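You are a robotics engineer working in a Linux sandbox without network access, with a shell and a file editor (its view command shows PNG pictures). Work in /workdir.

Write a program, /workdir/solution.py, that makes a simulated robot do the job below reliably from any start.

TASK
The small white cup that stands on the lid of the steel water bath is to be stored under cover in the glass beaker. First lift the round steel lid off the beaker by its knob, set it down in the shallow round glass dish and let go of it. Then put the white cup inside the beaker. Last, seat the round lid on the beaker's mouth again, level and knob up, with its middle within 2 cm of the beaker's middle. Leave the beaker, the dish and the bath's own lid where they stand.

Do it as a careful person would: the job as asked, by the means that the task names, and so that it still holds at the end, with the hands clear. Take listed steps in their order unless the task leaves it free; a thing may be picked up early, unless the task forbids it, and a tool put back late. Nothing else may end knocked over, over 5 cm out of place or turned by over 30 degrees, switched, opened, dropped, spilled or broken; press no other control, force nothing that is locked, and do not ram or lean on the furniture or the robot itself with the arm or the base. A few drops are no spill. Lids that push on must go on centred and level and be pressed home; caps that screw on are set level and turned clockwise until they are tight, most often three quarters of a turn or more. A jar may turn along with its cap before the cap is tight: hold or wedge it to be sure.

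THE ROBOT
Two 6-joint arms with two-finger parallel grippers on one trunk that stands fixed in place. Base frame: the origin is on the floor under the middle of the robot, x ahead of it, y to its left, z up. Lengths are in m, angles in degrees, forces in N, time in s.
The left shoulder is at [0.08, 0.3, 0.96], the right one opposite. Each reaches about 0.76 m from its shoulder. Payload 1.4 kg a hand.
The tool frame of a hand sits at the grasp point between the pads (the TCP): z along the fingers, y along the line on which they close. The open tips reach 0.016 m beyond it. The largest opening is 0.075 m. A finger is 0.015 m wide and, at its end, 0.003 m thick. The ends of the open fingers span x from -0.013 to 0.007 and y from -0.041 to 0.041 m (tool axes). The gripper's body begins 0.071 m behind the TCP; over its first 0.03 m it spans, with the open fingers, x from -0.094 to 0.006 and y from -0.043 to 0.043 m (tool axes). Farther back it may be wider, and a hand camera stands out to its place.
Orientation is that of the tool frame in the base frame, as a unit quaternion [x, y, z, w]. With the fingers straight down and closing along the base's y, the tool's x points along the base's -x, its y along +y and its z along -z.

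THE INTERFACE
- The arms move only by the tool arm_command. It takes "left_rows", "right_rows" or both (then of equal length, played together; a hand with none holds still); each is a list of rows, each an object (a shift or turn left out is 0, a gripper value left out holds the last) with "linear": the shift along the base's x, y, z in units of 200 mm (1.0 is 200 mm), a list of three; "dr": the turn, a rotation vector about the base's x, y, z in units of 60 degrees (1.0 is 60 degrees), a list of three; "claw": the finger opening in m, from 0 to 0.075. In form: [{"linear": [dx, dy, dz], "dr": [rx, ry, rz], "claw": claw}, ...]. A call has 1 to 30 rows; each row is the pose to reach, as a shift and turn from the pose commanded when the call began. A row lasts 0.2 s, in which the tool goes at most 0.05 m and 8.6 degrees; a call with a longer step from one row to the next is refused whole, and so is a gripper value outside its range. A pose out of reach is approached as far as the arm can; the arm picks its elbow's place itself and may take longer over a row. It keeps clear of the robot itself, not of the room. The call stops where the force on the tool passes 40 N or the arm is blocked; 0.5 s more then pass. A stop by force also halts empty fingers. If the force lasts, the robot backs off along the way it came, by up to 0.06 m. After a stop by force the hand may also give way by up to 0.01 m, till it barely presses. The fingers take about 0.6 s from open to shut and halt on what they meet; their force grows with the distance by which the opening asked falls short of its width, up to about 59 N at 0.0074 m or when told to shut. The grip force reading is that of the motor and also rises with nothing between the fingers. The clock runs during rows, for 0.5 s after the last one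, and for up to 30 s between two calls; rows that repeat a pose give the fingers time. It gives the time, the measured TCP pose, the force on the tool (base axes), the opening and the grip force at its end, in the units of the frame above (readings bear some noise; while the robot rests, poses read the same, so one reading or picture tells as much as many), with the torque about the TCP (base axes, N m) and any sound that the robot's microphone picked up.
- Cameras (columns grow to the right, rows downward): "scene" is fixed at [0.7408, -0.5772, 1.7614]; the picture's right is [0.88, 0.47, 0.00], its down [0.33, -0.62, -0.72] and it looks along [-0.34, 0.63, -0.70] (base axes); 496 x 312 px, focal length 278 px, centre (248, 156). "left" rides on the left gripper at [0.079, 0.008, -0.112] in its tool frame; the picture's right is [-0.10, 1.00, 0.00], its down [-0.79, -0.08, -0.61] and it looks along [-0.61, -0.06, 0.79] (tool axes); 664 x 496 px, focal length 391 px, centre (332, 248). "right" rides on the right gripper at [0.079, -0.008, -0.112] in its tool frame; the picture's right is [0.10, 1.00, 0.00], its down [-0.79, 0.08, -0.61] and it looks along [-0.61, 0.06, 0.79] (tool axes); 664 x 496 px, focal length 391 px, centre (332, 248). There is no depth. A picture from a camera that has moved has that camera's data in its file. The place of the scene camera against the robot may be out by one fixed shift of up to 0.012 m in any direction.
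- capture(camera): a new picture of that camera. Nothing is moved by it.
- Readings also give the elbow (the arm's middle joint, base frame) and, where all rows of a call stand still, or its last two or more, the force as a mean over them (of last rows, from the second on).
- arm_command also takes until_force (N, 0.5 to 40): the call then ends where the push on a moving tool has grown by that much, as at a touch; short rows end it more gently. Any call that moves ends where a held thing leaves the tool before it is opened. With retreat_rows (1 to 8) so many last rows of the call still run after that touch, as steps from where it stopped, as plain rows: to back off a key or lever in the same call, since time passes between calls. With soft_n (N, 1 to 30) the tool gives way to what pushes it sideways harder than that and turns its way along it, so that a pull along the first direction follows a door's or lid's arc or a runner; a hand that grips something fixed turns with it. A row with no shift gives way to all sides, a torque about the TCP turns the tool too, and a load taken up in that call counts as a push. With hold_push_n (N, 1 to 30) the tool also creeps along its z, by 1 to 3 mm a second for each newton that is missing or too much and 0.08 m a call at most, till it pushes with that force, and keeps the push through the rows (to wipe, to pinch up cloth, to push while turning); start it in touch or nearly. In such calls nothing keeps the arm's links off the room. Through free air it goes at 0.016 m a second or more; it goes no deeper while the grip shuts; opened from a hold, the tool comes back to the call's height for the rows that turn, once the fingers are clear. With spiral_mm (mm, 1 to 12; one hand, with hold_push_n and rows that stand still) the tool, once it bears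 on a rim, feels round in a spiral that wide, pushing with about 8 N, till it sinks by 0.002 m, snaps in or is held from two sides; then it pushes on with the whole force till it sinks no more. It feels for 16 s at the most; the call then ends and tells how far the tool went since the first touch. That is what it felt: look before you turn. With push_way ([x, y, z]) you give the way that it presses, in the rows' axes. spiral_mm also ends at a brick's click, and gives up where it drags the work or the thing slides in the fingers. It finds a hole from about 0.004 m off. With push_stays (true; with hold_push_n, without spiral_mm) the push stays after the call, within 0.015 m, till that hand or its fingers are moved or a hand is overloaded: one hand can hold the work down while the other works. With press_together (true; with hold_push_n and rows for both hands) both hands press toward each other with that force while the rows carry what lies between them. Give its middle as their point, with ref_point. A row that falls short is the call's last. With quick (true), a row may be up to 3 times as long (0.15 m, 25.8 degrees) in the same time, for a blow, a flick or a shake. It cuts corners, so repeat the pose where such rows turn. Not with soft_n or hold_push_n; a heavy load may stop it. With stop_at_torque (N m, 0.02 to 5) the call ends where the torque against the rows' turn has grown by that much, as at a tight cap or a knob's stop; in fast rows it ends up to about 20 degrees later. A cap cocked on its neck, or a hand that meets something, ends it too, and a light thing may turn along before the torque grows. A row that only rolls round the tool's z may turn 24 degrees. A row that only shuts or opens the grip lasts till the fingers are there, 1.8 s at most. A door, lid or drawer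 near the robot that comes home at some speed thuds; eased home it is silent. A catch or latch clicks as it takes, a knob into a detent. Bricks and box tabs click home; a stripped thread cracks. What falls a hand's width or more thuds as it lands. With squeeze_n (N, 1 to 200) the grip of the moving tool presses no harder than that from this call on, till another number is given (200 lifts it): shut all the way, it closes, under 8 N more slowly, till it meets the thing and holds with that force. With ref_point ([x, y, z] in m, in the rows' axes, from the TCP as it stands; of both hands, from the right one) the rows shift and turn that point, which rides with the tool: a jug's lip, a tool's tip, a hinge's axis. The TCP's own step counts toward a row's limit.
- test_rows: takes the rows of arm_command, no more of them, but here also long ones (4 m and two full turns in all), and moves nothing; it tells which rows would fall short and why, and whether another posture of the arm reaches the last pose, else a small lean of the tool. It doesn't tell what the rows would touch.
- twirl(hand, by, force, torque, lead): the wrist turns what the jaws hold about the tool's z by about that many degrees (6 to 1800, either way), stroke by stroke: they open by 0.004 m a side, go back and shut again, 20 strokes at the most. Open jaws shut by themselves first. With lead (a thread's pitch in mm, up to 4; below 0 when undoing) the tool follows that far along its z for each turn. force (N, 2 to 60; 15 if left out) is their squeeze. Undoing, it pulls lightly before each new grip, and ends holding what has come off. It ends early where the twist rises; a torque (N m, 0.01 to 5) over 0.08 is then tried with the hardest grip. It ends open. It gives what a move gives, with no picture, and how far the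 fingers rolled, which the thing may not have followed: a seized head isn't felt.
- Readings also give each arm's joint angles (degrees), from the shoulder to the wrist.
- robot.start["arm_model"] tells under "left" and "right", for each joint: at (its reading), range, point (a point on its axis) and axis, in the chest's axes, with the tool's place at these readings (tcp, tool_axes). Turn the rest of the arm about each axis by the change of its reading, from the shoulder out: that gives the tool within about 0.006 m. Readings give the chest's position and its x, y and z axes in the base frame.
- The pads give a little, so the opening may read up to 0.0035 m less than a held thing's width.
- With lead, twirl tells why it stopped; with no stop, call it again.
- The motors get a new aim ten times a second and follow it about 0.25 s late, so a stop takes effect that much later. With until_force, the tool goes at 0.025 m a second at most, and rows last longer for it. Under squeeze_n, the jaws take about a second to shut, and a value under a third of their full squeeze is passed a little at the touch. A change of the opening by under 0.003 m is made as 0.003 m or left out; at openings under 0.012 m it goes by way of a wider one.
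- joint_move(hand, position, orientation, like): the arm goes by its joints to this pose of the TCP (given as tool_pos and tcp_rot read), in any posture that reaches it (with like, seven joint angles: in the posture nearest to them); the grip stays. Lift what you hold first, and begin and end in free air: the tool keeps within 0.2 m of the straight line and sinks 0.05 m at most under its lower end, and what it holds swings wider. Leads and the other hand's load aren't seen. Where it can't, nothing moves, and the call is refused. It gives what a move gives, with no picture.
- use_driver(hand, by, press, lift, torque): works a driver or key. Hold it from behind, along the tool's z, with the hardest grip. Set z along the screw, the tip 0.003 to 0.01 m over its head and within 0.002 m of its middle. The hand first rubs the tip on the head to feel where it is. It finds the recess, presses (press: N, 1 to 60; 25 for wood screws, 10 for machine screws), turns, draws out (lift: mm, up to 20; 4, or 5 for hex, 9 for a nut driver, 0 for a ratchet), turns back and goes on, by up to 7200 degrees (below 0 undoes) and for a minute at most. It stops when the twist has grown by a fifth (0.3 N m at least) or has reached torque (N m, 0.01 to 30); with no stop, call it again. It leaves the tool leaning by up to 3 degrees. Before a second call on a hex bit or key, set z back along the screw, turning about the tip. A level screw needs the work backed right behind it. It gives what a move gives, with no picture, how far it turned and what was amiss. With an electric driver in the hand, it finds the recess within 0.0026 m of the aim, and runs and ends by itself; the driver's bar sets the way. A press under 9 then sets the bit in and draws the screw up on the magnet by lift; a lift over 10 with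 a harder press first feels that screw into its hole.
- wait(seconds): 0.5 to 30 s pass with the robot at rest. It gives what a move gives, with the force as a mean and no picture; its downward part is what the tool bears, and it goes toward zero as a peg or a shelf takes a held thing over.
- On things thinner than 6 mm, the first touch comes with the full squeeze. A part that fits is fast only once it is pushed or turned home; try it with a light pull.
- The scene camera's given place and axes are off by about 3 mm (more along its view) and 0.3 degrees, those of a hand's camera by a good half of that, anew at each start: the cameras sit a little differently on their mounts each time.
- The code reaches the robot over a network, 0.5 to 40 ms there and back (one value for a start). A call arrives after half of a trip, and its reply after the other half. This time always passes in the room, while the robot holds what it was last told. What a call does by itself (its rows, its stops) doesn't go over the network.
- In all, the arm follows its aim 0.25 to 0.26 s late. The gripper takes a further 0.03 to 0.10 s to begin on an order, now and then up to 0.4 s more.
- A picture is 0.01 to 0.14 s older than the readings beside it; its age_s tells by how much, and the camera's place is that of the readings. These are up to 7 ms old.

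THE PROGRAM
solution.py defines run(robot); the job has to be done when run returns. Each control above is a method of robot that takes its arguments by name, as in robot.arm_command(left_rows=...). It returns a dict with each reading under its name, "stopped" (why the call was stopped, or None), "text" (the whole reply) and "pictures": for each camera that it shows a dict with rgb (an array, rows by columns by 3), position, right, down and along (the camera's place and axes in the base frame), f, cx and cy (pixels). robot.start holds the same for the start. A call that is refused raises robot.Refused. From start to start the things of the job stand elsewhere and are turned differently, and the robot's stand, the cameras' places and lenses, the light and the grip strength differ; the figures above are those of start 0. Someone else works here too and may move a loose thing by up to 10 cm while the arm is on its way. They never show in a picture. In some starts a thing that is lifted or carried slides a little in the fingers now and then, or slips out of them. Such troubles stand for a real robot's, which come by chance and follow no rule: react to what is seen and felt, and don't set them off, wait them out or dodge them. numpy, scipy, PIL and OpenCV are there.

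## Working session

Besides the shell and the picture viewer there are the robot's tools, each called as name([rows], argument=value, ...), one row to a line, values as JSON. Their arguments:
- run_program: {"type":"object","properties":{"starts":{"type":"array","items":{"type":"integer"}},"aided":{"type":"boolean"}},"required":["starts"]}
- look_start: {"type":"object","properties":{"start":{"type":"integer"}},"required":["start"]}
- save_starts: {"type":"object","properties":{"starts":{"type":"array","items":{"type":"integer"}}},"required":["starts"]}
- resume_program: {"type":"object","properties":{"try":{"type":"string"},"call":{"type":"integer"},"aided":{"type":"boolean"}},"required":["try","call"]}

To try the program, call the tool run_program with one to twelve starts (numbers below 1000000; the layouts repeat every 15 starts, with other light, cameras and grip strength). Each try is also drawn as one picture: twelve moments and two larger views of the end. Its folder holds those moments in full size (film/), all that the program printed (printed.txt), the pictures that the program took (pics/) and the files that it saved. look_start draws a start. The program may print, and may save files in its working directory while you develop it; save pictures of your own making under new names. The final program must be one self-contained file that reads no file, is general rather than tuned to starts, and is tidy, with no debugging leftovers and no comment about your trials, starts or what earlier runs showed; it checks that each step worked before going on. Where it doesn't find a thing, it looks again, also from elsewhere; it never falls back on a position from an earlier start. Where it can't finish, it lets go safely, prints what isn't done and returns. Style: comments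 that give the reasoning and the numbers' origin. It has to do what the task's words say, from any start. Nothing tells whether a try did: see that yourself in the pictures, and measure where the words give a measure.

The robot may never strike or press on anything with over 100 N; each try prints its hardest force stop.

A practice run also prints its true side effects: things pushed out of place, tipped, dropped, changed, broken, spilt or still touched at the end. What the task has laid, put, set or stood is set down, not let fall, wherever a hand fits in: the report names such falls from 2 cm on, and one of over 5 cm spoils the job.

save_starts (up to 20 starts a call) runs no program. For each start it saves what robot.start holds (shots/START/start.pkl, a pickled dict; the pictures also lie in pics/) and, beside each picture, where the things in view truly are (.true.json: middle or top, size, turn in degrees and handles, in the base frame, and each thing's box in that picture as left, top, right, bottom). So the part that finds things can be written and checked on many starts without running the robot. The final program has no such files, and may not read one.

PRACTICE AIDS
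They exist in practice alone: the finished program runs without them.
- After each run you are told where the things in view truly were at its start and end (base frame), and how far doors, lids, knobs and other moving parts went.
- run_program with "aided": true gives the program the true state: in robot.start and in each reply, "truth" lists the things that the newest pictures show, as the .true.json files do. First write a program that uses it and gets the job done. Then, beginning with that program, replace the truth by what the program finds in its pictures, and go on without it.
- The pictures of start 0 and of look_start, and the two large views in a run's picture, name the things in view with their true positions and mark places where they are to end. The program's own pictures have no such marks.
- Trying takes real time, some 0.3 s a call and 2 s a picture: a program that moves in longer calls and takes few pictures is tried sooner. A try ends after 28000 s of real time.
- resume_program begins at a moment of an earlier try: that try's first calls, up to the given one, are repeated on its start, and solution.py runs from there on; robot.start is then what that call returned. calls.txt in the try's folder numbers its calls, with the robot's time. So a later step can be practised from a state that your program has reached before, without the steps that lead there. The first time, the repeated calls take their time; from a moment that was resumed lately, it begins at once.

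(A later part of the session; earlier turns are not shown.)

```bash
cd /workdir && cat build.sh && wc -l src/* && cat src/a_head.py src/b_vision.py
```

```text
#!/bin/sh
# build.sh [final]
cd /workdir; cat src/a_head.py src/b_vision.py src/c_arm.py src/c_plan.py src/d_job.py > dev/core.py
if [ "$1" = final ]; then cp dev/core.py solution.py; else cat dev/core.py dev/wrap.py > solution.py; fi
python -c "import ast;ast.parse(open('/workdir/solution.py').read())"
   85 src/a_head.py
  235 src/b_vision.py
  202 src/c_arm.py
  138 src/c_plan.py
  287 src/d_job.py
  947 total
"""Stores the white cup under cover in the glass beaker."""

from collections import namedtuple

import cv2
import numpy as np
from scipy.spatial.distance import cdist
from scipy.spatial.transform import Rotation

UP = np.array([0.0, 0.0, 1.0])

BENCH = 0.900
BATH_TOP = 1.187
BEAKER_RIM = BENCH + 0.095
DISH_RIM = BENCH + 0.014
GLASS_FLOOR = BENCH + 0.003
BEAKER_BORE = 0.0315
CUP_HEIGHT, CUP_RADIUS = 0.021, 0.015
KNOB_HEIGHT = 0.022
HANDLE_RADIUS = 0.004
HANDLE_ROD = np.array([[0, 0, z] for z in (4, 9, 14, 19, 24, 28)] + [[0, -1, 32.5], [0, -3.5, 36.5], [0, -7.5, 39]]
                      + [[0, -y, 40] for y in range(12, 74, 8)]) / 1000
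HANDLE_ROD = np.vstack([HANDLE_ROD, HANDLE_ROD[::-1] * [1, -1, 1] - [0, 0.148, 0]])
TIP_HOLD = np.array([0.006, 0.0, 0.0163])
PORCH = np.array([-0.07, 0.0, 0.0])

FINGER = np.array([[6.9, 14.8, -30.0], [6.5, 7.5, -11.7], [6.2, 2.7, 16.3],
                   [5.4, 0.1, 16.3], [-7.6, 0.0, 14.6], [-33.7, 0.9, -18.0]]) / 1000
FINGER_ROOT = np.array([[7.0, 27.0, -54.0], [-56.0, 1.0, -46.0]]) / 1000


class Trouble(Exception):
    """A step did not work out; it may be tried again."""


def turn(vector):
    return cv2.Rodrigues(np.asarray(vector, float))[0]


def turn_between(new, old):
    return Rotation.from_matrix(new @ old.T).as_rotvec()


Stance = namedtuple("Stance", "yaw pitch roll", defaults=[0.0])


def attitude(stances):
    angles = np.multiply(stances, [1, -1, 1]) + [0, 180, 0]
    return Rotation.from_euler("ZYZ", angles, degrees=True).as_matrix()


def heading(yaw):
    return np.stack([np.cos(np.radians(yaw)), np.sin(np.radians(yaw)), np.zeros(np.shape(yaw))], -1)


def unit(vectors):
    return vectors / np.linalg.norm(vectors, axis=-1, keepdims=True)


def at_height(point, height):
    return np.array([point[0], point[1], height])


def apart(a, b):
    return np.linalg.norm((a - b)[..., :2], axis=-1)


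def grid(*ranges):
    return np.stack(np.meshgrid(*ranges, indexing="ij"), -1).reshape(-1, len(ranges))


def climb(rate, start, steps):
    pattern = grid(*[[0.0, -1.0, 1.0]] * len(steps)) @ steps
    scale = 1.0
    for _ in range(60):
        trials = start + scale * pattern
        scores = rate(trials)
        best = np.argmax(scores)
        start = trials[best]
        if best == 0:
            scale /= 2
            if scale < 0.1:
                break
    return start, scores[best]


EDGE, CALM, RISE, FALL, DARK, LIGHT = range(6)


def arc(radius, height, first, last, kind, count):
    angle = np.radians(first + (last - first) * (np.arange(count) + 0.5) / count)
    cos, sin, zero = np.cos(angle), np.sin(angle), np.zeros(count)
    return np.c_[radius * cos, radius * sin, zero + height, -sin, cos, zero, zero + kind, zero]


def line(start, end, kind, count):
    start, end = np.array(start, float), np.array(end, float)
    points = start + ((np.arange(count) + 0.5) / count)[:, None] * (end - start)
    return np.c_[points, np.tile([*(end - start), kind, 0], (count, 1))]


def flanks(low_radius, low, high_radius, high, kind, count):
    foot, top = np.array([0.1 * low_radius, low_radius, low]), np.array([0.1 * high_radius, high_radius, high])
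    return np.vstack([line(foot, top, kind, count), line(top * [1, -1, 1], foot * [1, -1, 1], kind, count)])


DISH = arc(0.0435, -0.0005, 0, 360, DARK, 56)
BEAKER = np.vstack([arc(0.0352, -0.0016, -105, 105, RISE, 20), arc(0.0336, -0.0008, -105, 105, FALL, 20),
                    arc(0.0344, -0.0008, 105, 255, DARK, 16)])
LID = np.vstack([arc(0.0337, 0.004, 60, 300, EDGE, 28), arc(0.0337, 0.004, -60, 60, LIGHT, 8),
                 arc(0.034, 0.0003, -80, 80, EDGE, 12), arc(0.0268, 0.0077, -100, 100, EDGE, 8),
                 arc(0.0064, 0.0084, -80, 80, EDGE, 4), flanks(0.0046, 0.009, 0.0046, 0.015, EDGE, 3),
                 flanks(0.01, 0.02, 0.01, 0.024, EDGE, 2), arc(0.0092, 0.0252, 110, 250, EDGE, 7),
                 arc(0.0085, 0.0178, -70, 70, EDGE, 5)])
COVERED_BEAKER = np.vstack([LID, BEAKER[:40]])
CUP_FROM_SIDE = np.vstack([arc(0.0138, 0.021, 0, 360, LIGHT, 20), flanks(0.0152, 0.0172, 0.0152, 0.0205, FALL, 3),
                           flanks(0.012, 0.002, 0.0135, 0.016, EDGE, 8), arc(0.012, -0.0004, -75, 75, RISE, 10),
                           arc(0.0152, 0.0173, -75, 75, FALL, 10)])
CUP_FROM_ABOVE = np.vstack([arc(0.0137, 0.021, 0, 360, RISE, 32), arc(0.0146, 0.021, -110, 110, LIGHT, 10),
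                            flanks(0.0153, 0.0172, 0.0153, 0.0205, FALL, 2), arc(0.0153, 0.0171, -75, 75, FALL, 6),
                            flanks(0.0125, 0.002, 0.0144, 0.015, FALL, 6), arc(0.0118, 0.0005, -75, 75, FALL, 8)])
HANDLE = np.c_[HANDLE_ROD, np.gradient(HANDLE_ROD, axis=0)][np.r_[:10, 13, 20, 24:34, :3, 31:34]]
HANDLE = np.vstack([np.c_[HANDLE, np.tile([kind, sign * aside], (len(HANDLE), 1))]
                    for kind, aside in ((EDGE, 0.0038), (CALM, 0.0065)) for sign in (1, -1)]
                   + [line([-0.003, y - 0.0025, 0], [-0.003, y + 0.0025, 0], EDGE, 5) for y in HANDLE_ROD[[0, -1], 1]])


class View:
    def __init__(self, picture, pos, rot, eye, eye_axes, width):
        self.grey = cv2.cvtColor(picture["rgb"], cv2.COLOR_RGB2GRAY)
        self.focal, self.middle = picture["f"], np.array([picture["cx"], picture["cy"]]) - 0.5
        self.pos, self.rot, self.width = pos, rot, width
        self.origin, self.axes = pos + rot @ eye, rot @ eye_axes
        hidden = np.zeros(self.grey.shape, np.uint8)
        for sign in (1, -1):
            corners = np.vstack([FINGER_ROOT[:1], FINGER, FINGER_ROOT[1:]]) + [0, width / 2, 0]
            pixels = self.project(pos + (corners * [1, sign, 1]) @ rot.T)
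            cv2.fillPoly(hidden, [pixels.round().astype(np.int32)], 1)
        hidden[int(self.project(pos + rot @ [0.007, 0, -0.05])[1]):] = 1
        self.free = (1 - cv2.dilate(hidden, np.ones((7, 7), np.uint8))).astype(np.float32)
        self.filtered = {}

    def project(self, points):
        local = (points - self.origin) @ self.axes
        return local[..., :2] / np.maximum(local[..., 2:], 1e-3) * self.focal + self.middle

    def rays(self, pixels):
        flat = (pixels - self.middle) / self.focal
        return np.concatenate([flat, np.ones_like(flat[..., :1])], -1) @ self.axes.T

    def straight_edges(self):
        found = cv2.createLineSegmentDetector().detect(self.grey)[0]
        ends = np.zeros((0, 2, 2)) if found is None else found.reshape(-1, 2, 2).astype(float)
        length = np.linalg.norm(ends[:, 0] - ends[:, 1], axis=1)
        column, row = ends.mean(1).astype(int).T
        keep = (length > 18) & (cv2.erode(self.free, np.ones((15, 15)))[row, column] > 0)
        rays = self.rays(ends[keep])
        return unit(np.cross(rays[:, 0], rays[:, 1])) @ self.rot, np.minimum(length[keep], 120)

    def slopes(self, blur):
        if blur not in self.filtered:
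            smooth = cv2.GaussianBlur(self.grey.astype(np.float32), (0, 0), blur)
            first = [cv2.Sobel(smooth, -1, *order, scale=blur / 8) for order in ((1, 0), (0, 1))]
            second = [cv2.Sobel(smooth, -1, *order, scale=blur ** 2 / 4) for order in ((2, 0), (1, 1), (0, 2))]
            self.filtered[blur] = cv2.merge(first + second + [self.free])
        return self.filtered[blur]

    def respond(self, outline, places, frames, blur, faint):
        frames, outline = (frames @ self.axes).astype(np.float32), outline.astype(np.float32)
        points = outline[:, :3] @ frames + ((places - self.origin) @ self.axes).astype(np.float32)[:, None]
        ways = outline[:, 3:6] @ frames
        depth = np.maximum(points[..., 2], 1e-3)
        x, y = points[..., 0] / depth, points[..., 1] / depth
        nx, ny = y * ways[..., 2] - ways[..., 1], ways[..., 0] - x * ways[..., 2]
        size = np.hypot(nx, ny) + 1e-9
        nx, ny = nx / size, ny / size
        aside = outline[:, 7] / depth * np.hypot(1, x * nx + y * ny)
        x, y = x + nx * aside, y + ny * aside
        focal, column, row = np.float32([self.focal, *self.middle])
        seen = cv2.remap(self.slopes(blur), x * focal + column, y * focal + row, cv2.INTER_LINEAR)
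        gx, gy, gxx, gxy, gyy, free = np.moveaxis(seen, -1, 0)
        across = gx * nx + gy * ny
        bend = gxx * nx * nx + 2 * gxy * nx * ny + gyy * ny * ny
        kind = outline[:, 6].astype(int)
        signal = np.where(kind >= DARK, bend, np.where(kind <= CALM, np.abs(across), across))
        signal = np.where((kind == FALL) | (kind == LIGHT), -signal, signal)
        clutter = np.where(kind >= DARK, np.abs(gxx + gyy - bend) + np.abs(across) / 2, np.abs(gy * nx - gx * ny))
        value = (signal - clutter) / (np.abs(signal) + clutter + faint)
        return np.where(kind == CALM, -np.maximum(value, 0), value), free

    def facing(self, places, axes):
        axes = np.broadcast_to(axes, places.shape)
        side = unit(np.cross(axes, self.origin - places))
        return np.stack([np.cross(side, axes), side, axes], 1)

    def match(self, outline, places, axes=UP, blur=1.1, faint=3.0, least_seen=0.65):
        frames = np.tile(np.eye(3), (len(places), 1, 1)) if axes is None else self.facing(places, axes)
        scores = []
        for first in range(0, len(places), 200):
            value, free = self.respond(outline, places[first:first + 200], frames[first:first + 200], blur, faint)
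            scores.append((value * free).sum(1) / np.maximum(free.sum(1), least_seen * len(outline)))
        return np.concatenate(scores)

    def pixel_steps(self, outline, place):
        ray = place - self.origin
        distance = np.linalg.norm(ray)
        side = unit(np.cross(ray, UP))
        steps = [side, np.cross(ray, side) / distance, ray / np.abs(outline[:, :2]).max()]
        return np.array(steps) * distance / self.focal

    def fit(self, outline, seed, height):
        steps = self.pixel_steps(outline, seed)

        def rate(places):
            return self.match(outline, places) - 0.01 * ((places[:, 2] - height) / 0.004) ** 2

        trials = seed + grid(np.arange(-4, 5), np.arange(-4, 5), np.arange(-3, 4)) @ steps
        return climb(rate, trials[np.argmax(rate(trials))], steps / 2)

    def best_fit(self, outline, places, height):
        if len(places) == 0:
            return None, 0.0
        scores, pixels, fits = self.match(outline, places, blur=1.8, faint=2.0), self.project(places), []
        for _ in range(5):
            best = np.argmax(scores)
            fits.append(self.fit(outline, places[best], height))
            scores[np.linalg.norm(pixels - pixels[best], axis=1) < 8] = -1
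        return max(fits, key=lambda found: found[1])

    def track(self, outline, place, height):
        steps = self.pixel_steps(outline, place)
        span = 0.012 / np.linalg.norm(steps[0])
        across = np.arange(-span, span, 3)
        return self.best_fit(outline, place + grid(across, across, [-1.5, 0, 1.5]) @ steps, height)

    def search(self, outline, height, allowed):
        rows, columns = self.grey.shape
        rays = self.rays(grid(np.arange(0.0, columns, 3), np.arange(-30.0, 0.7 * rows, 3)))
        rays = rays[rays[:, 2] * (height - self.origin[2]) > 1e-6]
        places = self.origin + rays * ((height - self.origin[2]) / rays[:, 2:])
        return self.best_fit(outline, places[allowed(places)], height)

    def hide(self, outline, place, axis):
        pixels = self.project(place + outline[:, :3] @ self.facing(place[None], axis)[0])
        hull = cv2.convexHull(pixels.round().astype(np.int32))
        cv2.fillPoly(self.free, [hull], 0)
        cv2.polylines(self.free, [hull], True, 0, 7)
        self.filtered = {}

    def fit_handle(self, near, span):
        def rater(blur):
            def rate(places):
                return self.match(HANDLE, places, None, blur, 2.0, 1.0) - 0.02 * np.sum(((places - near) / span) ** 2, 1)
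            return rate

        trials = near + grid(*[np.arange(-far, far, step) for far, step in zip(span, (0.004, 0.002, 0.002))])
        seeds = trials[np.argsort(-rater(1.8)(trials))[:8]]
        steps = self.pixel_steps(HANDLE, seeds[0])
        foot, score = max((climb(rater(1.1), seed, steps) for seed in seeds), key=lambda found: found[1])
        width = 2 * HANDLE_RADIUS * self.focal / np.linalg.norm(foot - self.origin)
        cv2.polylines(self.free, [self.project(foot + HANDLE_ROD).round().astype(np.int32)], False, 0, int(width) + 2)
        self.filtered = {}
        return foot, score

    def bench_edge(self):
        ahead = np.arange(0.5, 0.24, -0.002)
        points = grid(ahead, self.origin[1] + np.linspace(-0.08, 0.08, 33), [BENCH])
        pixels = self.project(points).reshape(len(ahead), -1, 2).astype(np.float32)
        seen = cv2.remap(self.grey, pixels, None, cv2.INTER_LINEAR, borderMode=cv2.BORDER_REPLICATE) + 1.0
        darker = np.flatnonzero(np.quantile(seen[3:] / seen[:-3], 0.7, axis=1) < 0.85)
        if len(darker) == 0:
            raise Trouble("the bench's edge is not in view")
        return ahead[darker[0] + 3]

    def fit_held(self, outline, place, axis, pivot):
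        """pivot: height on the thing's axis about which it may have tilted."""
        hinge = place + axis * pivot
        tilts = unit(np.array([np.cross(self.rot[:, 1], axis), self.rot[:, 1]]))

        def unpack(trials):
            axes = unit(axis + trials[:, 3:] @ tilts)
            return trials[:, :3] - axes * pivot, axes

        def rater(blur):
            def rate(trials):
                moved = np.linalg.norm(trials[:, :3] - hinge, axis=1) / 0.006
                tilted = np.linalg.norm(trials[:, 3:], axis=1) / 0.15
                return self.match(outline, *unpack(trials), blur=blur) - 0.01 * (moved ** 2 + tilted ** 2)
            return rate

        steps = np.diag([0, 0, 0, 1, 1]) / self.focal * 0.14 / np.abs(outline[:, :2]).max()
        steps[:3, :3] = self.pixel_steps(outline, hinge)
        trials = np.r_[hinge, 0, 0] + grid(np.arange(-6, 7, 3), np.arange(-24, 25, 3), np.arange(-3, 4, 1.5),
                                           np.arange(-12, 13, 3), [0]) @ steps
        scores = rater(1.8)(trials)
        fits = [climb(rater(1.1), trials[i], steps) for i in np.argsort(-scores)[:3]]
        best, score = max(fits, key=lambda found: found[1])
        places, axes = unpack(best[None])
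        return places[0], axes[0], score


def camera_shift(views):
    def rater(blur):
        def rate(shifts):
            total = 0.0
            for view in views:
                parts = []
                for sign, kind in ((1, RISE), (-1, FALL)):
                    corners = (FINGER + [0, view.width / 2, 0]) * [1, sign, 1]
                    parts += [line(a, b, kind, n) for a, b, n in zip(corners, corners[1:], (6, 12, 2, 6, 8))]
                frames = np.broadcast_to(view.rot.T, (len(shifts), 3, 3))
                total += view.respond(np.vstack(parts), view.pos - shifts @ view.rot.T, frames, blur, 15.0)[0].mean(1)
            return total / len(views)
        return rate

    trials = grid(*[np.arange(-0.0075, 0.008, 0.0015)] * 3)
    steps = views[0].axes.T @ views[0].rot * [[0.0004], [0.0004], [0.001]]
    rough, _ = climb(rater(2.0), trials[np.argmax(rater(2.0)(trials))], steps)
    return climb(rater(1.0), rough, steps / 2)
```

```bash
cd /workdir && cat src/c_arm.py src/c_plan.py
```

```text
TCP = np.zeros(3)
Load = namedtuple("Load", "thing least_width foot axis")


class Arm:
    def __init__(self, robot, side):
        self.robot, self.side = robot, side
        start = robot.start
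        model = start["arm_model"][side]
        self.real = [i for i, axis in enumerate(model["axis"]) if np.any(axis)]
        chest = np.array(start["chest position"])
        self.zero = np.radians(model["at"])[self.real]
        self.limits = np.radians(model["range"])[self.real]
        self.pivots = np.array(model["point"])[self.real] + chest
        self.axes = unit(np.array(model["axis"])[self.real])
        self.tool_pos = np.array(model["tcp"]) + chest
        self.tool_rot = Rotation.from_matrix(np.array(model["tool_axes"]).T).as_matrix()
        self.offset, self.anchor, self.slack = np.zeros(6), np.zeros(3), np.zeros(6)
        self.read(start)
        self.home, self.stance, self.load = self.joints, Stance(0, 0), None
        picture = start["pictures"][side]
        self.eye = self.rot.T @ (picture["position"] - self.pos)
        camera = Rotation.from_matrix(np.array([picture[key] for key in ("right", "down", "along")]).T)
        self.eye_axes = self.rot.T @ camera.as_matrix()

    def forward(self, joints):
        rot, shift, pivots, axes = np.eye(3), np.zeros(3), [], []
        for pivot, axis, angle in zip(self.pivots, self.axes, joints - self.zero):
            pivots.append(rot @ pivot + shift)
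            axes.append(rot @ axis)
            rot = rot @ turn(axis * angle)
            shift = pivots[-1] - rot @ pivot
        pos = rot @ self.tool_pos + shift
        return pos, rot @ self.tool_rot, np.hstack([np.cross(axes, pos - pivots), axes]).T

    def inverse(self, pos, rot, joints):
        for _ in range(30):
            at, facing, jacobian = self.forward(joints)
            error = np.r_[pos - at, turn_between(rot, facing)]
            if np.abs(error).max() < 2e-5:
                break
            step = np.linalg.solve(jacobian.T @ jacobian + 1e-5 * np.eye(6), jacobian.T @ error)
            joints = joints + step / max(1.0, np.abs(step).max() / 0.3)
            joints[2] = max(joints[2], np.radians(16))
        return joints

    def pose(self, joints):
        pos, rot, _ = self.forward(joints + self.offset)
        return pos - self.anchor, rot

    def solve(self, pos, rot, joints):
        return self.inverse(pos + self.anchor, rot, joints + self.offset) - self.offset

    def reaches(self, pos, rot, elbow=27):
        joints = self.solve(pos, rot, self.joints)
        margin = np.radians(3)
        return (np.linalg.norm(self.pose(joints)[0] - pos) < 0.001 and joints[2] > np.radians(elbow)
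                and np.all((joints > self.limits[:, 0] + margin) & (joints < self.limits[:, 1] - margin)))

    def within_reach(self, pos, rots):
        wrist = pos + self.anchor + rots @ WRIST - self.pivots[0]
        outward, fingers = unit(wrist * [1, 1, 0]), rots[:, :, 2]
        last_link = unit(outward * np.sum(outward * fingers, 1, keepdims=True) + fingers * UP)
        shoulder = 0.02 * outward + (self.pivots[1] - self.pivots[0]) * UP
        return np.linalg.norm(wrist - 0.074 * last_link - shoulder, axis=1) < 0.512

    def reachable(self, points, stance, hold=TCP):
        for pitch in np.arange(stance.pitch, 91):
            rot = attitude(stance._replace(pitch=pitch))
            if all(self.reaches(point - rot @ hold, rot) for point in points):
                return stance._replace(pitch=pitch)
        raise Trouble("out of the %s arm's reach" % self.side)

    def azimuth(self, point):
        x, y, _ = point - self.pivots[0]
        return np.degrees(np.arctan2(y, x))

    def read(self, reply):
        pos = np.array(reply[self.side + "_tool_pos"])
        rot = Rotation.from_quat(reply[self.side + "_tcp_rot"]).as_matrix()
        self.joints = self.inverse(pos, rot, np.radians(reply[self.side + "_joint angles"])[self.real])
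        self.pos, self.rot = self.pose(self.joints)
        self.width = reply[self.side + "_width"]

    def send(self, rows, **options):
        reply = self.robot.arm_command(**{self.side + "_rows": rows}, **options)
        self.read(reply)
        if reply["stopped"]:
            self.slack = np.zeros(6)
        if self.load and self.width < self.load.least_width:
            lost, self.load = self.load.thing, None
            lost.place = None
            raise Trouble("the %s slipped out of the fingers" % lost.name)
        if reply["stopped"]:
            raise Trouble("the %s arm stopped: %s" % (self.side, reply["stopped"]))

    def move(self, pos, rot, step=0.035, trust=1.0):
        shift, swing = pos - self.pos, turn_between(rot, self.rot)
        count = int(max(1, np.ceil(np.linalg.norm(shift) / step), np.ceil(np.linalg.norm(swing) / np.radians(6))))
        count = min(count, 29)
        from_pos, from_rot, _ = self.forward(self.joints + self.slack)
        joints, rows, before = self.joints, [], self.slack
        for share in np.arange(1, count + 1) / count:
            goal = self.solve(self.pos + shift * share, turn(swing * share) @ self.rot, joints)
            stretch = apart(self.pos + shift * share, self.pivots[0])
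            play = np.radians([0.14, 1.15 * stretch, 0.25, 0.28, 0.15, 0.2])
            moving = np.abs(goal - joints) > np.radians(0.06) / count
            self.slack = np.where(moving, np.sign(goal - joints) * play * trust + (1 - trust) * before, self.slack)
            joints = goal
            to_pos, to_rot, _ = self.forward(joints + self.slack)
            rows.append({"linear": ((to_pos - from_pos) / 0.2).tolist(),
                         "dr": (np.degrees(turn_between(to_rot, from_rot)) / 60).tolist()})
        self.send(rows + rows[-1:])

    def at(self, hold):
        return self.pos + self.rot @ hold

    def go(self, point, stance=None, hold=TCP, step=0.035):
        self.stance = self.reachable([point], stance or self.stance, hold)
        rot = attitude(self.stance)
        self.move(point - rot @ hold, rot, step)

    def settle(self, point, stance=None, hold=TCP):
        for _ in range(3):
            self.go(point, stance, hold, step=0.01)
            if np.linalg.norm(point - self.at(hold)) < 0.0015:
                break

    def travel(self, point, stance, hold, height):
        here = self.at(hold)
        if apart(point, here) > 0.04:
            if here[2] < height - 0.005:
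                self.go(at_height(here, height), None, hold)
            near, far = sorted((here, point), key=lambda end: end[0])
            if np.abs(far - near)[:2].min() > 0.015 and max(near[1], far[1]) > -0.2:
                self.go(np.array([near[0], far[1], max(height, here[2])]), stance, hold)
            if point[2] < height - 0.005:
                self.go(at_height(point, height), stance, hold)
        self.go(point, stance, hold)

    def grip(self, width, **options):
        self.send([{"claw": float(width)}], **options)

    def seize(self, thing, squeeze, narrowest, widest, shut=0.0):
        foot, axis = self.rot.T @ (thing.place - self.pos), self.rot.T @ UP
        self.grip(shut, squeeze_n=squeeze)
        if not narrowest < self.width < widest:
            raise Trouble("the fingers have missed the %s" % thing.name)
        self.load = Load(thing, (self.width + 2 * shut) / 3, foot, axis)

    def release(self, width):
        self.load = None
        self.grip(width)

    def carry(self, point, stance=None, step=0.035):
        self.go(point, stance, self.load.foot, step)

    def look_past_load(self, outline, pivot):
        view, load = self.look(), self.load
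        foot, axis, score = view.fit_held(outline, self.at(load.foot), self.rot @ load.axis, pivot)
        if score > 0.25:
            self.load = load = load._replace(foot=self.rot.T @ (foot - self.pos), axis=self.rot.T @ axis)
        view.hide(outline, self.at(load.foot), self.rot @ load.axis)
        return view

    def shoot(self):
        return self.robot.capture(camera=self.side)["pictures"][self.side], self.joints, self.width

    def view(self, shot):
        picture, joints, width = shot
        return View(picture, *self.pose(joints), self.eye, self.eye_axes, width)

    def look(self):
        return self.view(self.shoot())

    def calibrate(self, shots):
        shift, score = camera_shift([self.view(shot) for shot in shots])
        if score < 0.3:
            raise Trouble("the %s camera does not show its fingers" % self.side)
        self.eye = self.eye + shift
        edges = [(shot[1], *self.view(shot).straight_edges()) for shot in shots]

        def rater(spread):
            def rate(offsets):
                votes = 0.0
                for joints, normals, lengths in edges:
                    _, rot, jacobian = self.forward(joints)
                    turns = [Rotation.from_rotvec(offsets[:, [i]] * jacobian[3:, 3 + i]) for i in range(3)]
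                    rots = (turns[0] * turns[1] * turns[2]).as_matrix() @ rot
                    miss = np.abs(rots @ normals.T).min(1)
                    votes += np.exp(-(miss / spread) ** 2 / 2) @ lengths
                return votes
            return rate

        trials = grid(*[np.radians(np.arange(-9.0, 9.5))] * 3)
        best = trials[np.argmax(np.concatenate([rater(0.014)(some) for some in np.array_split(trials, 60)]))]
        best, _ = climb(rater(0.008), best, np.radians(0.5) * np.eye(3))
        self.offset = np.r_[0, 0, 0, best]
        self.anchor = self.forward(self.home + self.offset)[0] - self.forward(self.home)[0]
        self.pos, self.rot = self.pose(self.joints)


def rod(start, end):
    return np.linspace(start, end, int(np.linalg.norm(np.subtract(end, start)) / 0.007) + 2)


def box_gap(points, low, high):
    beyond = np.maximum(np.float32(low) - points, points - np.float32(high))
    return np.linalg.norm(np.maximum(beyond, 0), axis=-1) + np.minimum(beyond.max(-1), 0)


SECTIONS = np.array([[-62, -90, 27], [-54, -88, 27], [-44, -66, 22], [-30, -46, 14.8], [-12, -29, 7.5],
                     [16.3, -6.5, 2.7]]) / 1000
FINGER_BACK = 0.0066
WRIST = np.array([-0.044, 0.0, -0.166])

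BATH_BOX = np.array([[-0.098, -0.36, -0.3], [0.45, 0.071, 0.0]])
FIXTURES = np.vstack([np.c_[HANDLE_ROD, np.full(len(HANDLE_ROD), HANDLE_RADIUS)],
                      rod([0.014, 0.103, 0.101, 0.0115], [0.07, 0.103, 0.101, 0.0115])[::2],
                      rod([0.047, 0.103, 0.115, 0.014], [0.047, 0.103, 0.22, 0.014])[::2]])
UNDER_BAR, PAST_LEG = (0.075, (75, 90)), (0.0, (0, 10, 20, 30, 45))
PUSHES = [(0.075, (90,), 0, -0.0065, 0), (*UNDER_BAR, 90, 0.002, 0), (*UNDER_BAR, 90, 0.005, 12),
          (*PAST_LEG, 90, 0.003, 0), (*PAST_LEG, 90, 0.009, 25)]

Plan = namedtuple("Plan", "stance width hold start way stroke room")


def awkwardness(cups):
    from_bar = np.hypot(cups[..., 0], np.maximum(cups[..., 1], 0))
    return np.linalg.norm((cups - [0.05, 0.037, 0]) * [0.4, 1, 0], axis=-1) + 3 * np.maximum(0.05 - from_bar, 0)


class Planner:
    """Works in the frame of the handle's left foot."""

    WAYS = np.array([[0.09, 0.0], [0.09, 0.02], [0.09, 0.045], [0.09, 0.08], [0.05, 0.05], [0.05, 0.08]])

    def __init__(self, arm, foot, cup):
        self.arm, self.foot, self.cup = arm, foot, cup - foot
        self.camera = arm.eye - 0.012 * arm.eye_axes[:, 2]
        rim = arc(CUP_RADIUS - 0.002, CUP_HEIGHT - 0.002, 0, 360, EDGE, 14)[:, :3]
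        self.cup_rim = np.c_[self.cup + np.vstack([rim, rim * [0.85, 0.85, 0.5]]), np.full(28, 0.002)]

    def gap(self, pos, rots, width, balls):
        local = np.float32((balls[:, :3] - pos[:, None]) @ rots)
        x, y, z = np.moveaxis(local, -1, 0)
        edge, thick = (np.interp(z, SECTIONS[:, 0], SECTIONS[:, i]) for i in (1, 2))
        outward = np.abs(y) - width / 2
        gaps = [np.maximum.reduce([x - FINGER_BACK, 0.75 * (edge - x), -outward, 0.93 * (outward - thick),
                                   z - SECTIONS[-1, 0], -0.071 - z]),
                box_gap(local, [-0.094, -0.043, -0.09], [0.006, 0.043, -0.068]),
                box_gap(local, [-0.02, width / 2 - 0.045, -0.071], [0.006, width / 2, -0.056]),
                box_gap(local, [-0.09, -width / 2, -0.071], [-0.068, 0.045 - width / 2, -0.056]),
                np.maximum(np.hypot(x - WRIST[0], y) - 0.029, z + 0.08),
                np.linalg.norm(local - self.camera, axis=-1) - 0.016,
                np.linalg.norm(balls[:, :3] - (pos + rots @ WRIST + 0.065 * UP)[:, None], axis=-1) - 0.038]
        return (np.minimum.reduce(gaps) - balls[:, 3]).min(1)

    def room(self, pos, rots, width):
        corners = [[x, side * (width / 2 + thick), z, -0.003] for z, edge, thick in SECTIONS
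                   for x in (edge, FINGER_BACK) for side in (1, -1)]
        stalk = np.linspace(np.r_[self.camera, 0.016], np.r_[WRIST[0], 0, -0.13, 0], 5)
        balls = np.vstack([corners, stalk, grid([-0.094, 0.006], [-0.043, 0.043], [-0.09], [0])])
        rooms = []
        for first in range(0, len(pos), 200):
            some = pos[first:first + 200], rots[first:first + 200]
            bath = box_gap(np.float32(some[0][:, None] + balls[:, :3] @ some[1].mT), *BATH_BOX) - balls[:, 3]
            rooms.append(np.minimum(bath.min(1), self.gap(*some, width, FIXTURES)))
        return np.concatenate(rooms)

    def room_along(self, pos, rots, width, shifts):
        return np.min([self.room(pos + share * shifts, rots, width) for share in np.arange(1, 7) / 6], 0)

    def way_in(self, pos, rots, width, stroke):
        back = -unit(rots[:, :, 2] * [1, 1, 0])
        ways = np.array([length * back + rise * UP for length, rise in self.WAYS])
        rooms = []
        for way in ways:
            room = [self.room_along(pos, rots, width, way), self.room_along(pos + way, rots, width, PORCH)]
            room += [self.gap(pos + share * way, rots, width, self.cup_rim) + 0.008 for share in (0.1, 0.2, 0.35)]
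            if stroke is None:
                cups = self.cup_rim[:, :3] + np.linspace(0 * way, way, 12)[:, :, None]
                room.append(cdist(cups.reshape(-1, 3), HANDLE_ROD).reshape(12, len(pos), -1).min((0, 2)) - 0.006)
                room.append(way[:, 2] / 2)
            else:
                room.append(self.room_along(pos + stroke, rots, width, way))
            rooms.append(np.where(self.arm.within_reach(self.foot + pos + way, rots), np.min(room, 0), -1))
        best = np.argmax(rooms, 0), np.arange(len(pos))
        return ways[best], np.array(rooms)[best]

    def place(self, stances, holds, starts, width):
        rots = attitude(stances)
        pos = self.cup + starts - np.einsum("nij,nj->ni", rots, holds)
        return pos, rots, np.where(self.arm.within_reach(self.foot + pos, rots), self.room(pos, rots, width), -1)

    def grip(self):
        stances, width = grid(np.arange(-48, 16, 3), np.arange(50, 87, 2), np.arange(-12, 25, 4)), 0.037
        starts = 0.003 * heading(stances[:, 0]) + 0.011 * UP
        cost = np.abs(stances - [0, 50, 0]) @ [2e-5, 1e-4, 1e-4]
        pos, rots, room = self.place(stances, TIP_HOLD[None], starts, width)
        top = np.argsort(cost - np.minimum(room, 0.012))[:100]
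        ways, way_room = self.way_in(pos[top], rots[top], width, None)
        room = np.minimum(room[top], way_room)
        best = np.argmin(cost[top] - np.minimum(room, 0.012))
        return Plan(Stance(*stances[top[best]]), width, TIP_HOLD, starts[top[best]], ways[best], None, room[best])

    def push(self, width, rolls, face, past, slip):
        options = grid(np.arange(-64, 13, 4), np.arange(68, 89, 2), rolls, [0.009, 0.014])
        stances, heights = options[:, :3], options[:, 3:]
        ahead, aside, along = (heading(stances[:, 0] + face + angle) for angle in (-90, 0, slip))
        hold = TIP_HOLD - [0, width / 2, 0]
        starts = past * ahead - (CUP_RADIUS + 0.003) * aside + heights * UP
        pos, rots, room = self.place(stances, hold[None], starts, width)
        keep = np.flatnonzero(room >= min(room.max(), 0))
        lengths = np.arange(0.004, 0.036 if slip else 0.08, 0.004)[:, None, None]
        strokes = lengths * along[keep]
        rooms = np.array([np.minimum(room[keep], self.room(pos[keep] + s, rots[keep], width)) for s in strokes])
        rooms = np.minimum.accumulate(rooms)
        ends = self.cup + (lengths * np.cos(np.radians(slip)) - 0.004) * aside[keep] - .42 * lengths * np.sin(np.radians(slip)) * ahead[keep]
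        gain = awkwardness(self.cup) - awkwardness(ends)

        def worth(gain, room):
            return np.where(gain > 0.006, gain, -1) + 4 * np.minimum(room, 0.004) + 2 * np.minimum(room, 0.008)

        length, top = np.unravel_index(np.argsort(-worth(gain, rooms), None)[:30], gain.shape)
        ways, way_room = self.way_in(pos[keep[top]], rots[keep[top]], width, strokes[length, top])
        room = np.minimum(rooms[length, top], way_room)
        worths = worth(gain[length, top], room)
        best = np.argmax(worths)
        index = keep[top[best]]
        return worths[best], Plan(Stance(*stances[index]), width, hold, starts[index], ways[best],
                                  strokes[length[best], top[best]], room[best])

    def plan(self):
        grip = self.grip()
        if grip.room > 0.0045:
            return grip
        worth, push = max((self.push(*manner) for manner in PUSHES), key=lambda option: option[0])
        return push if worth > -0.5 and push.room > grip.room else grip
```

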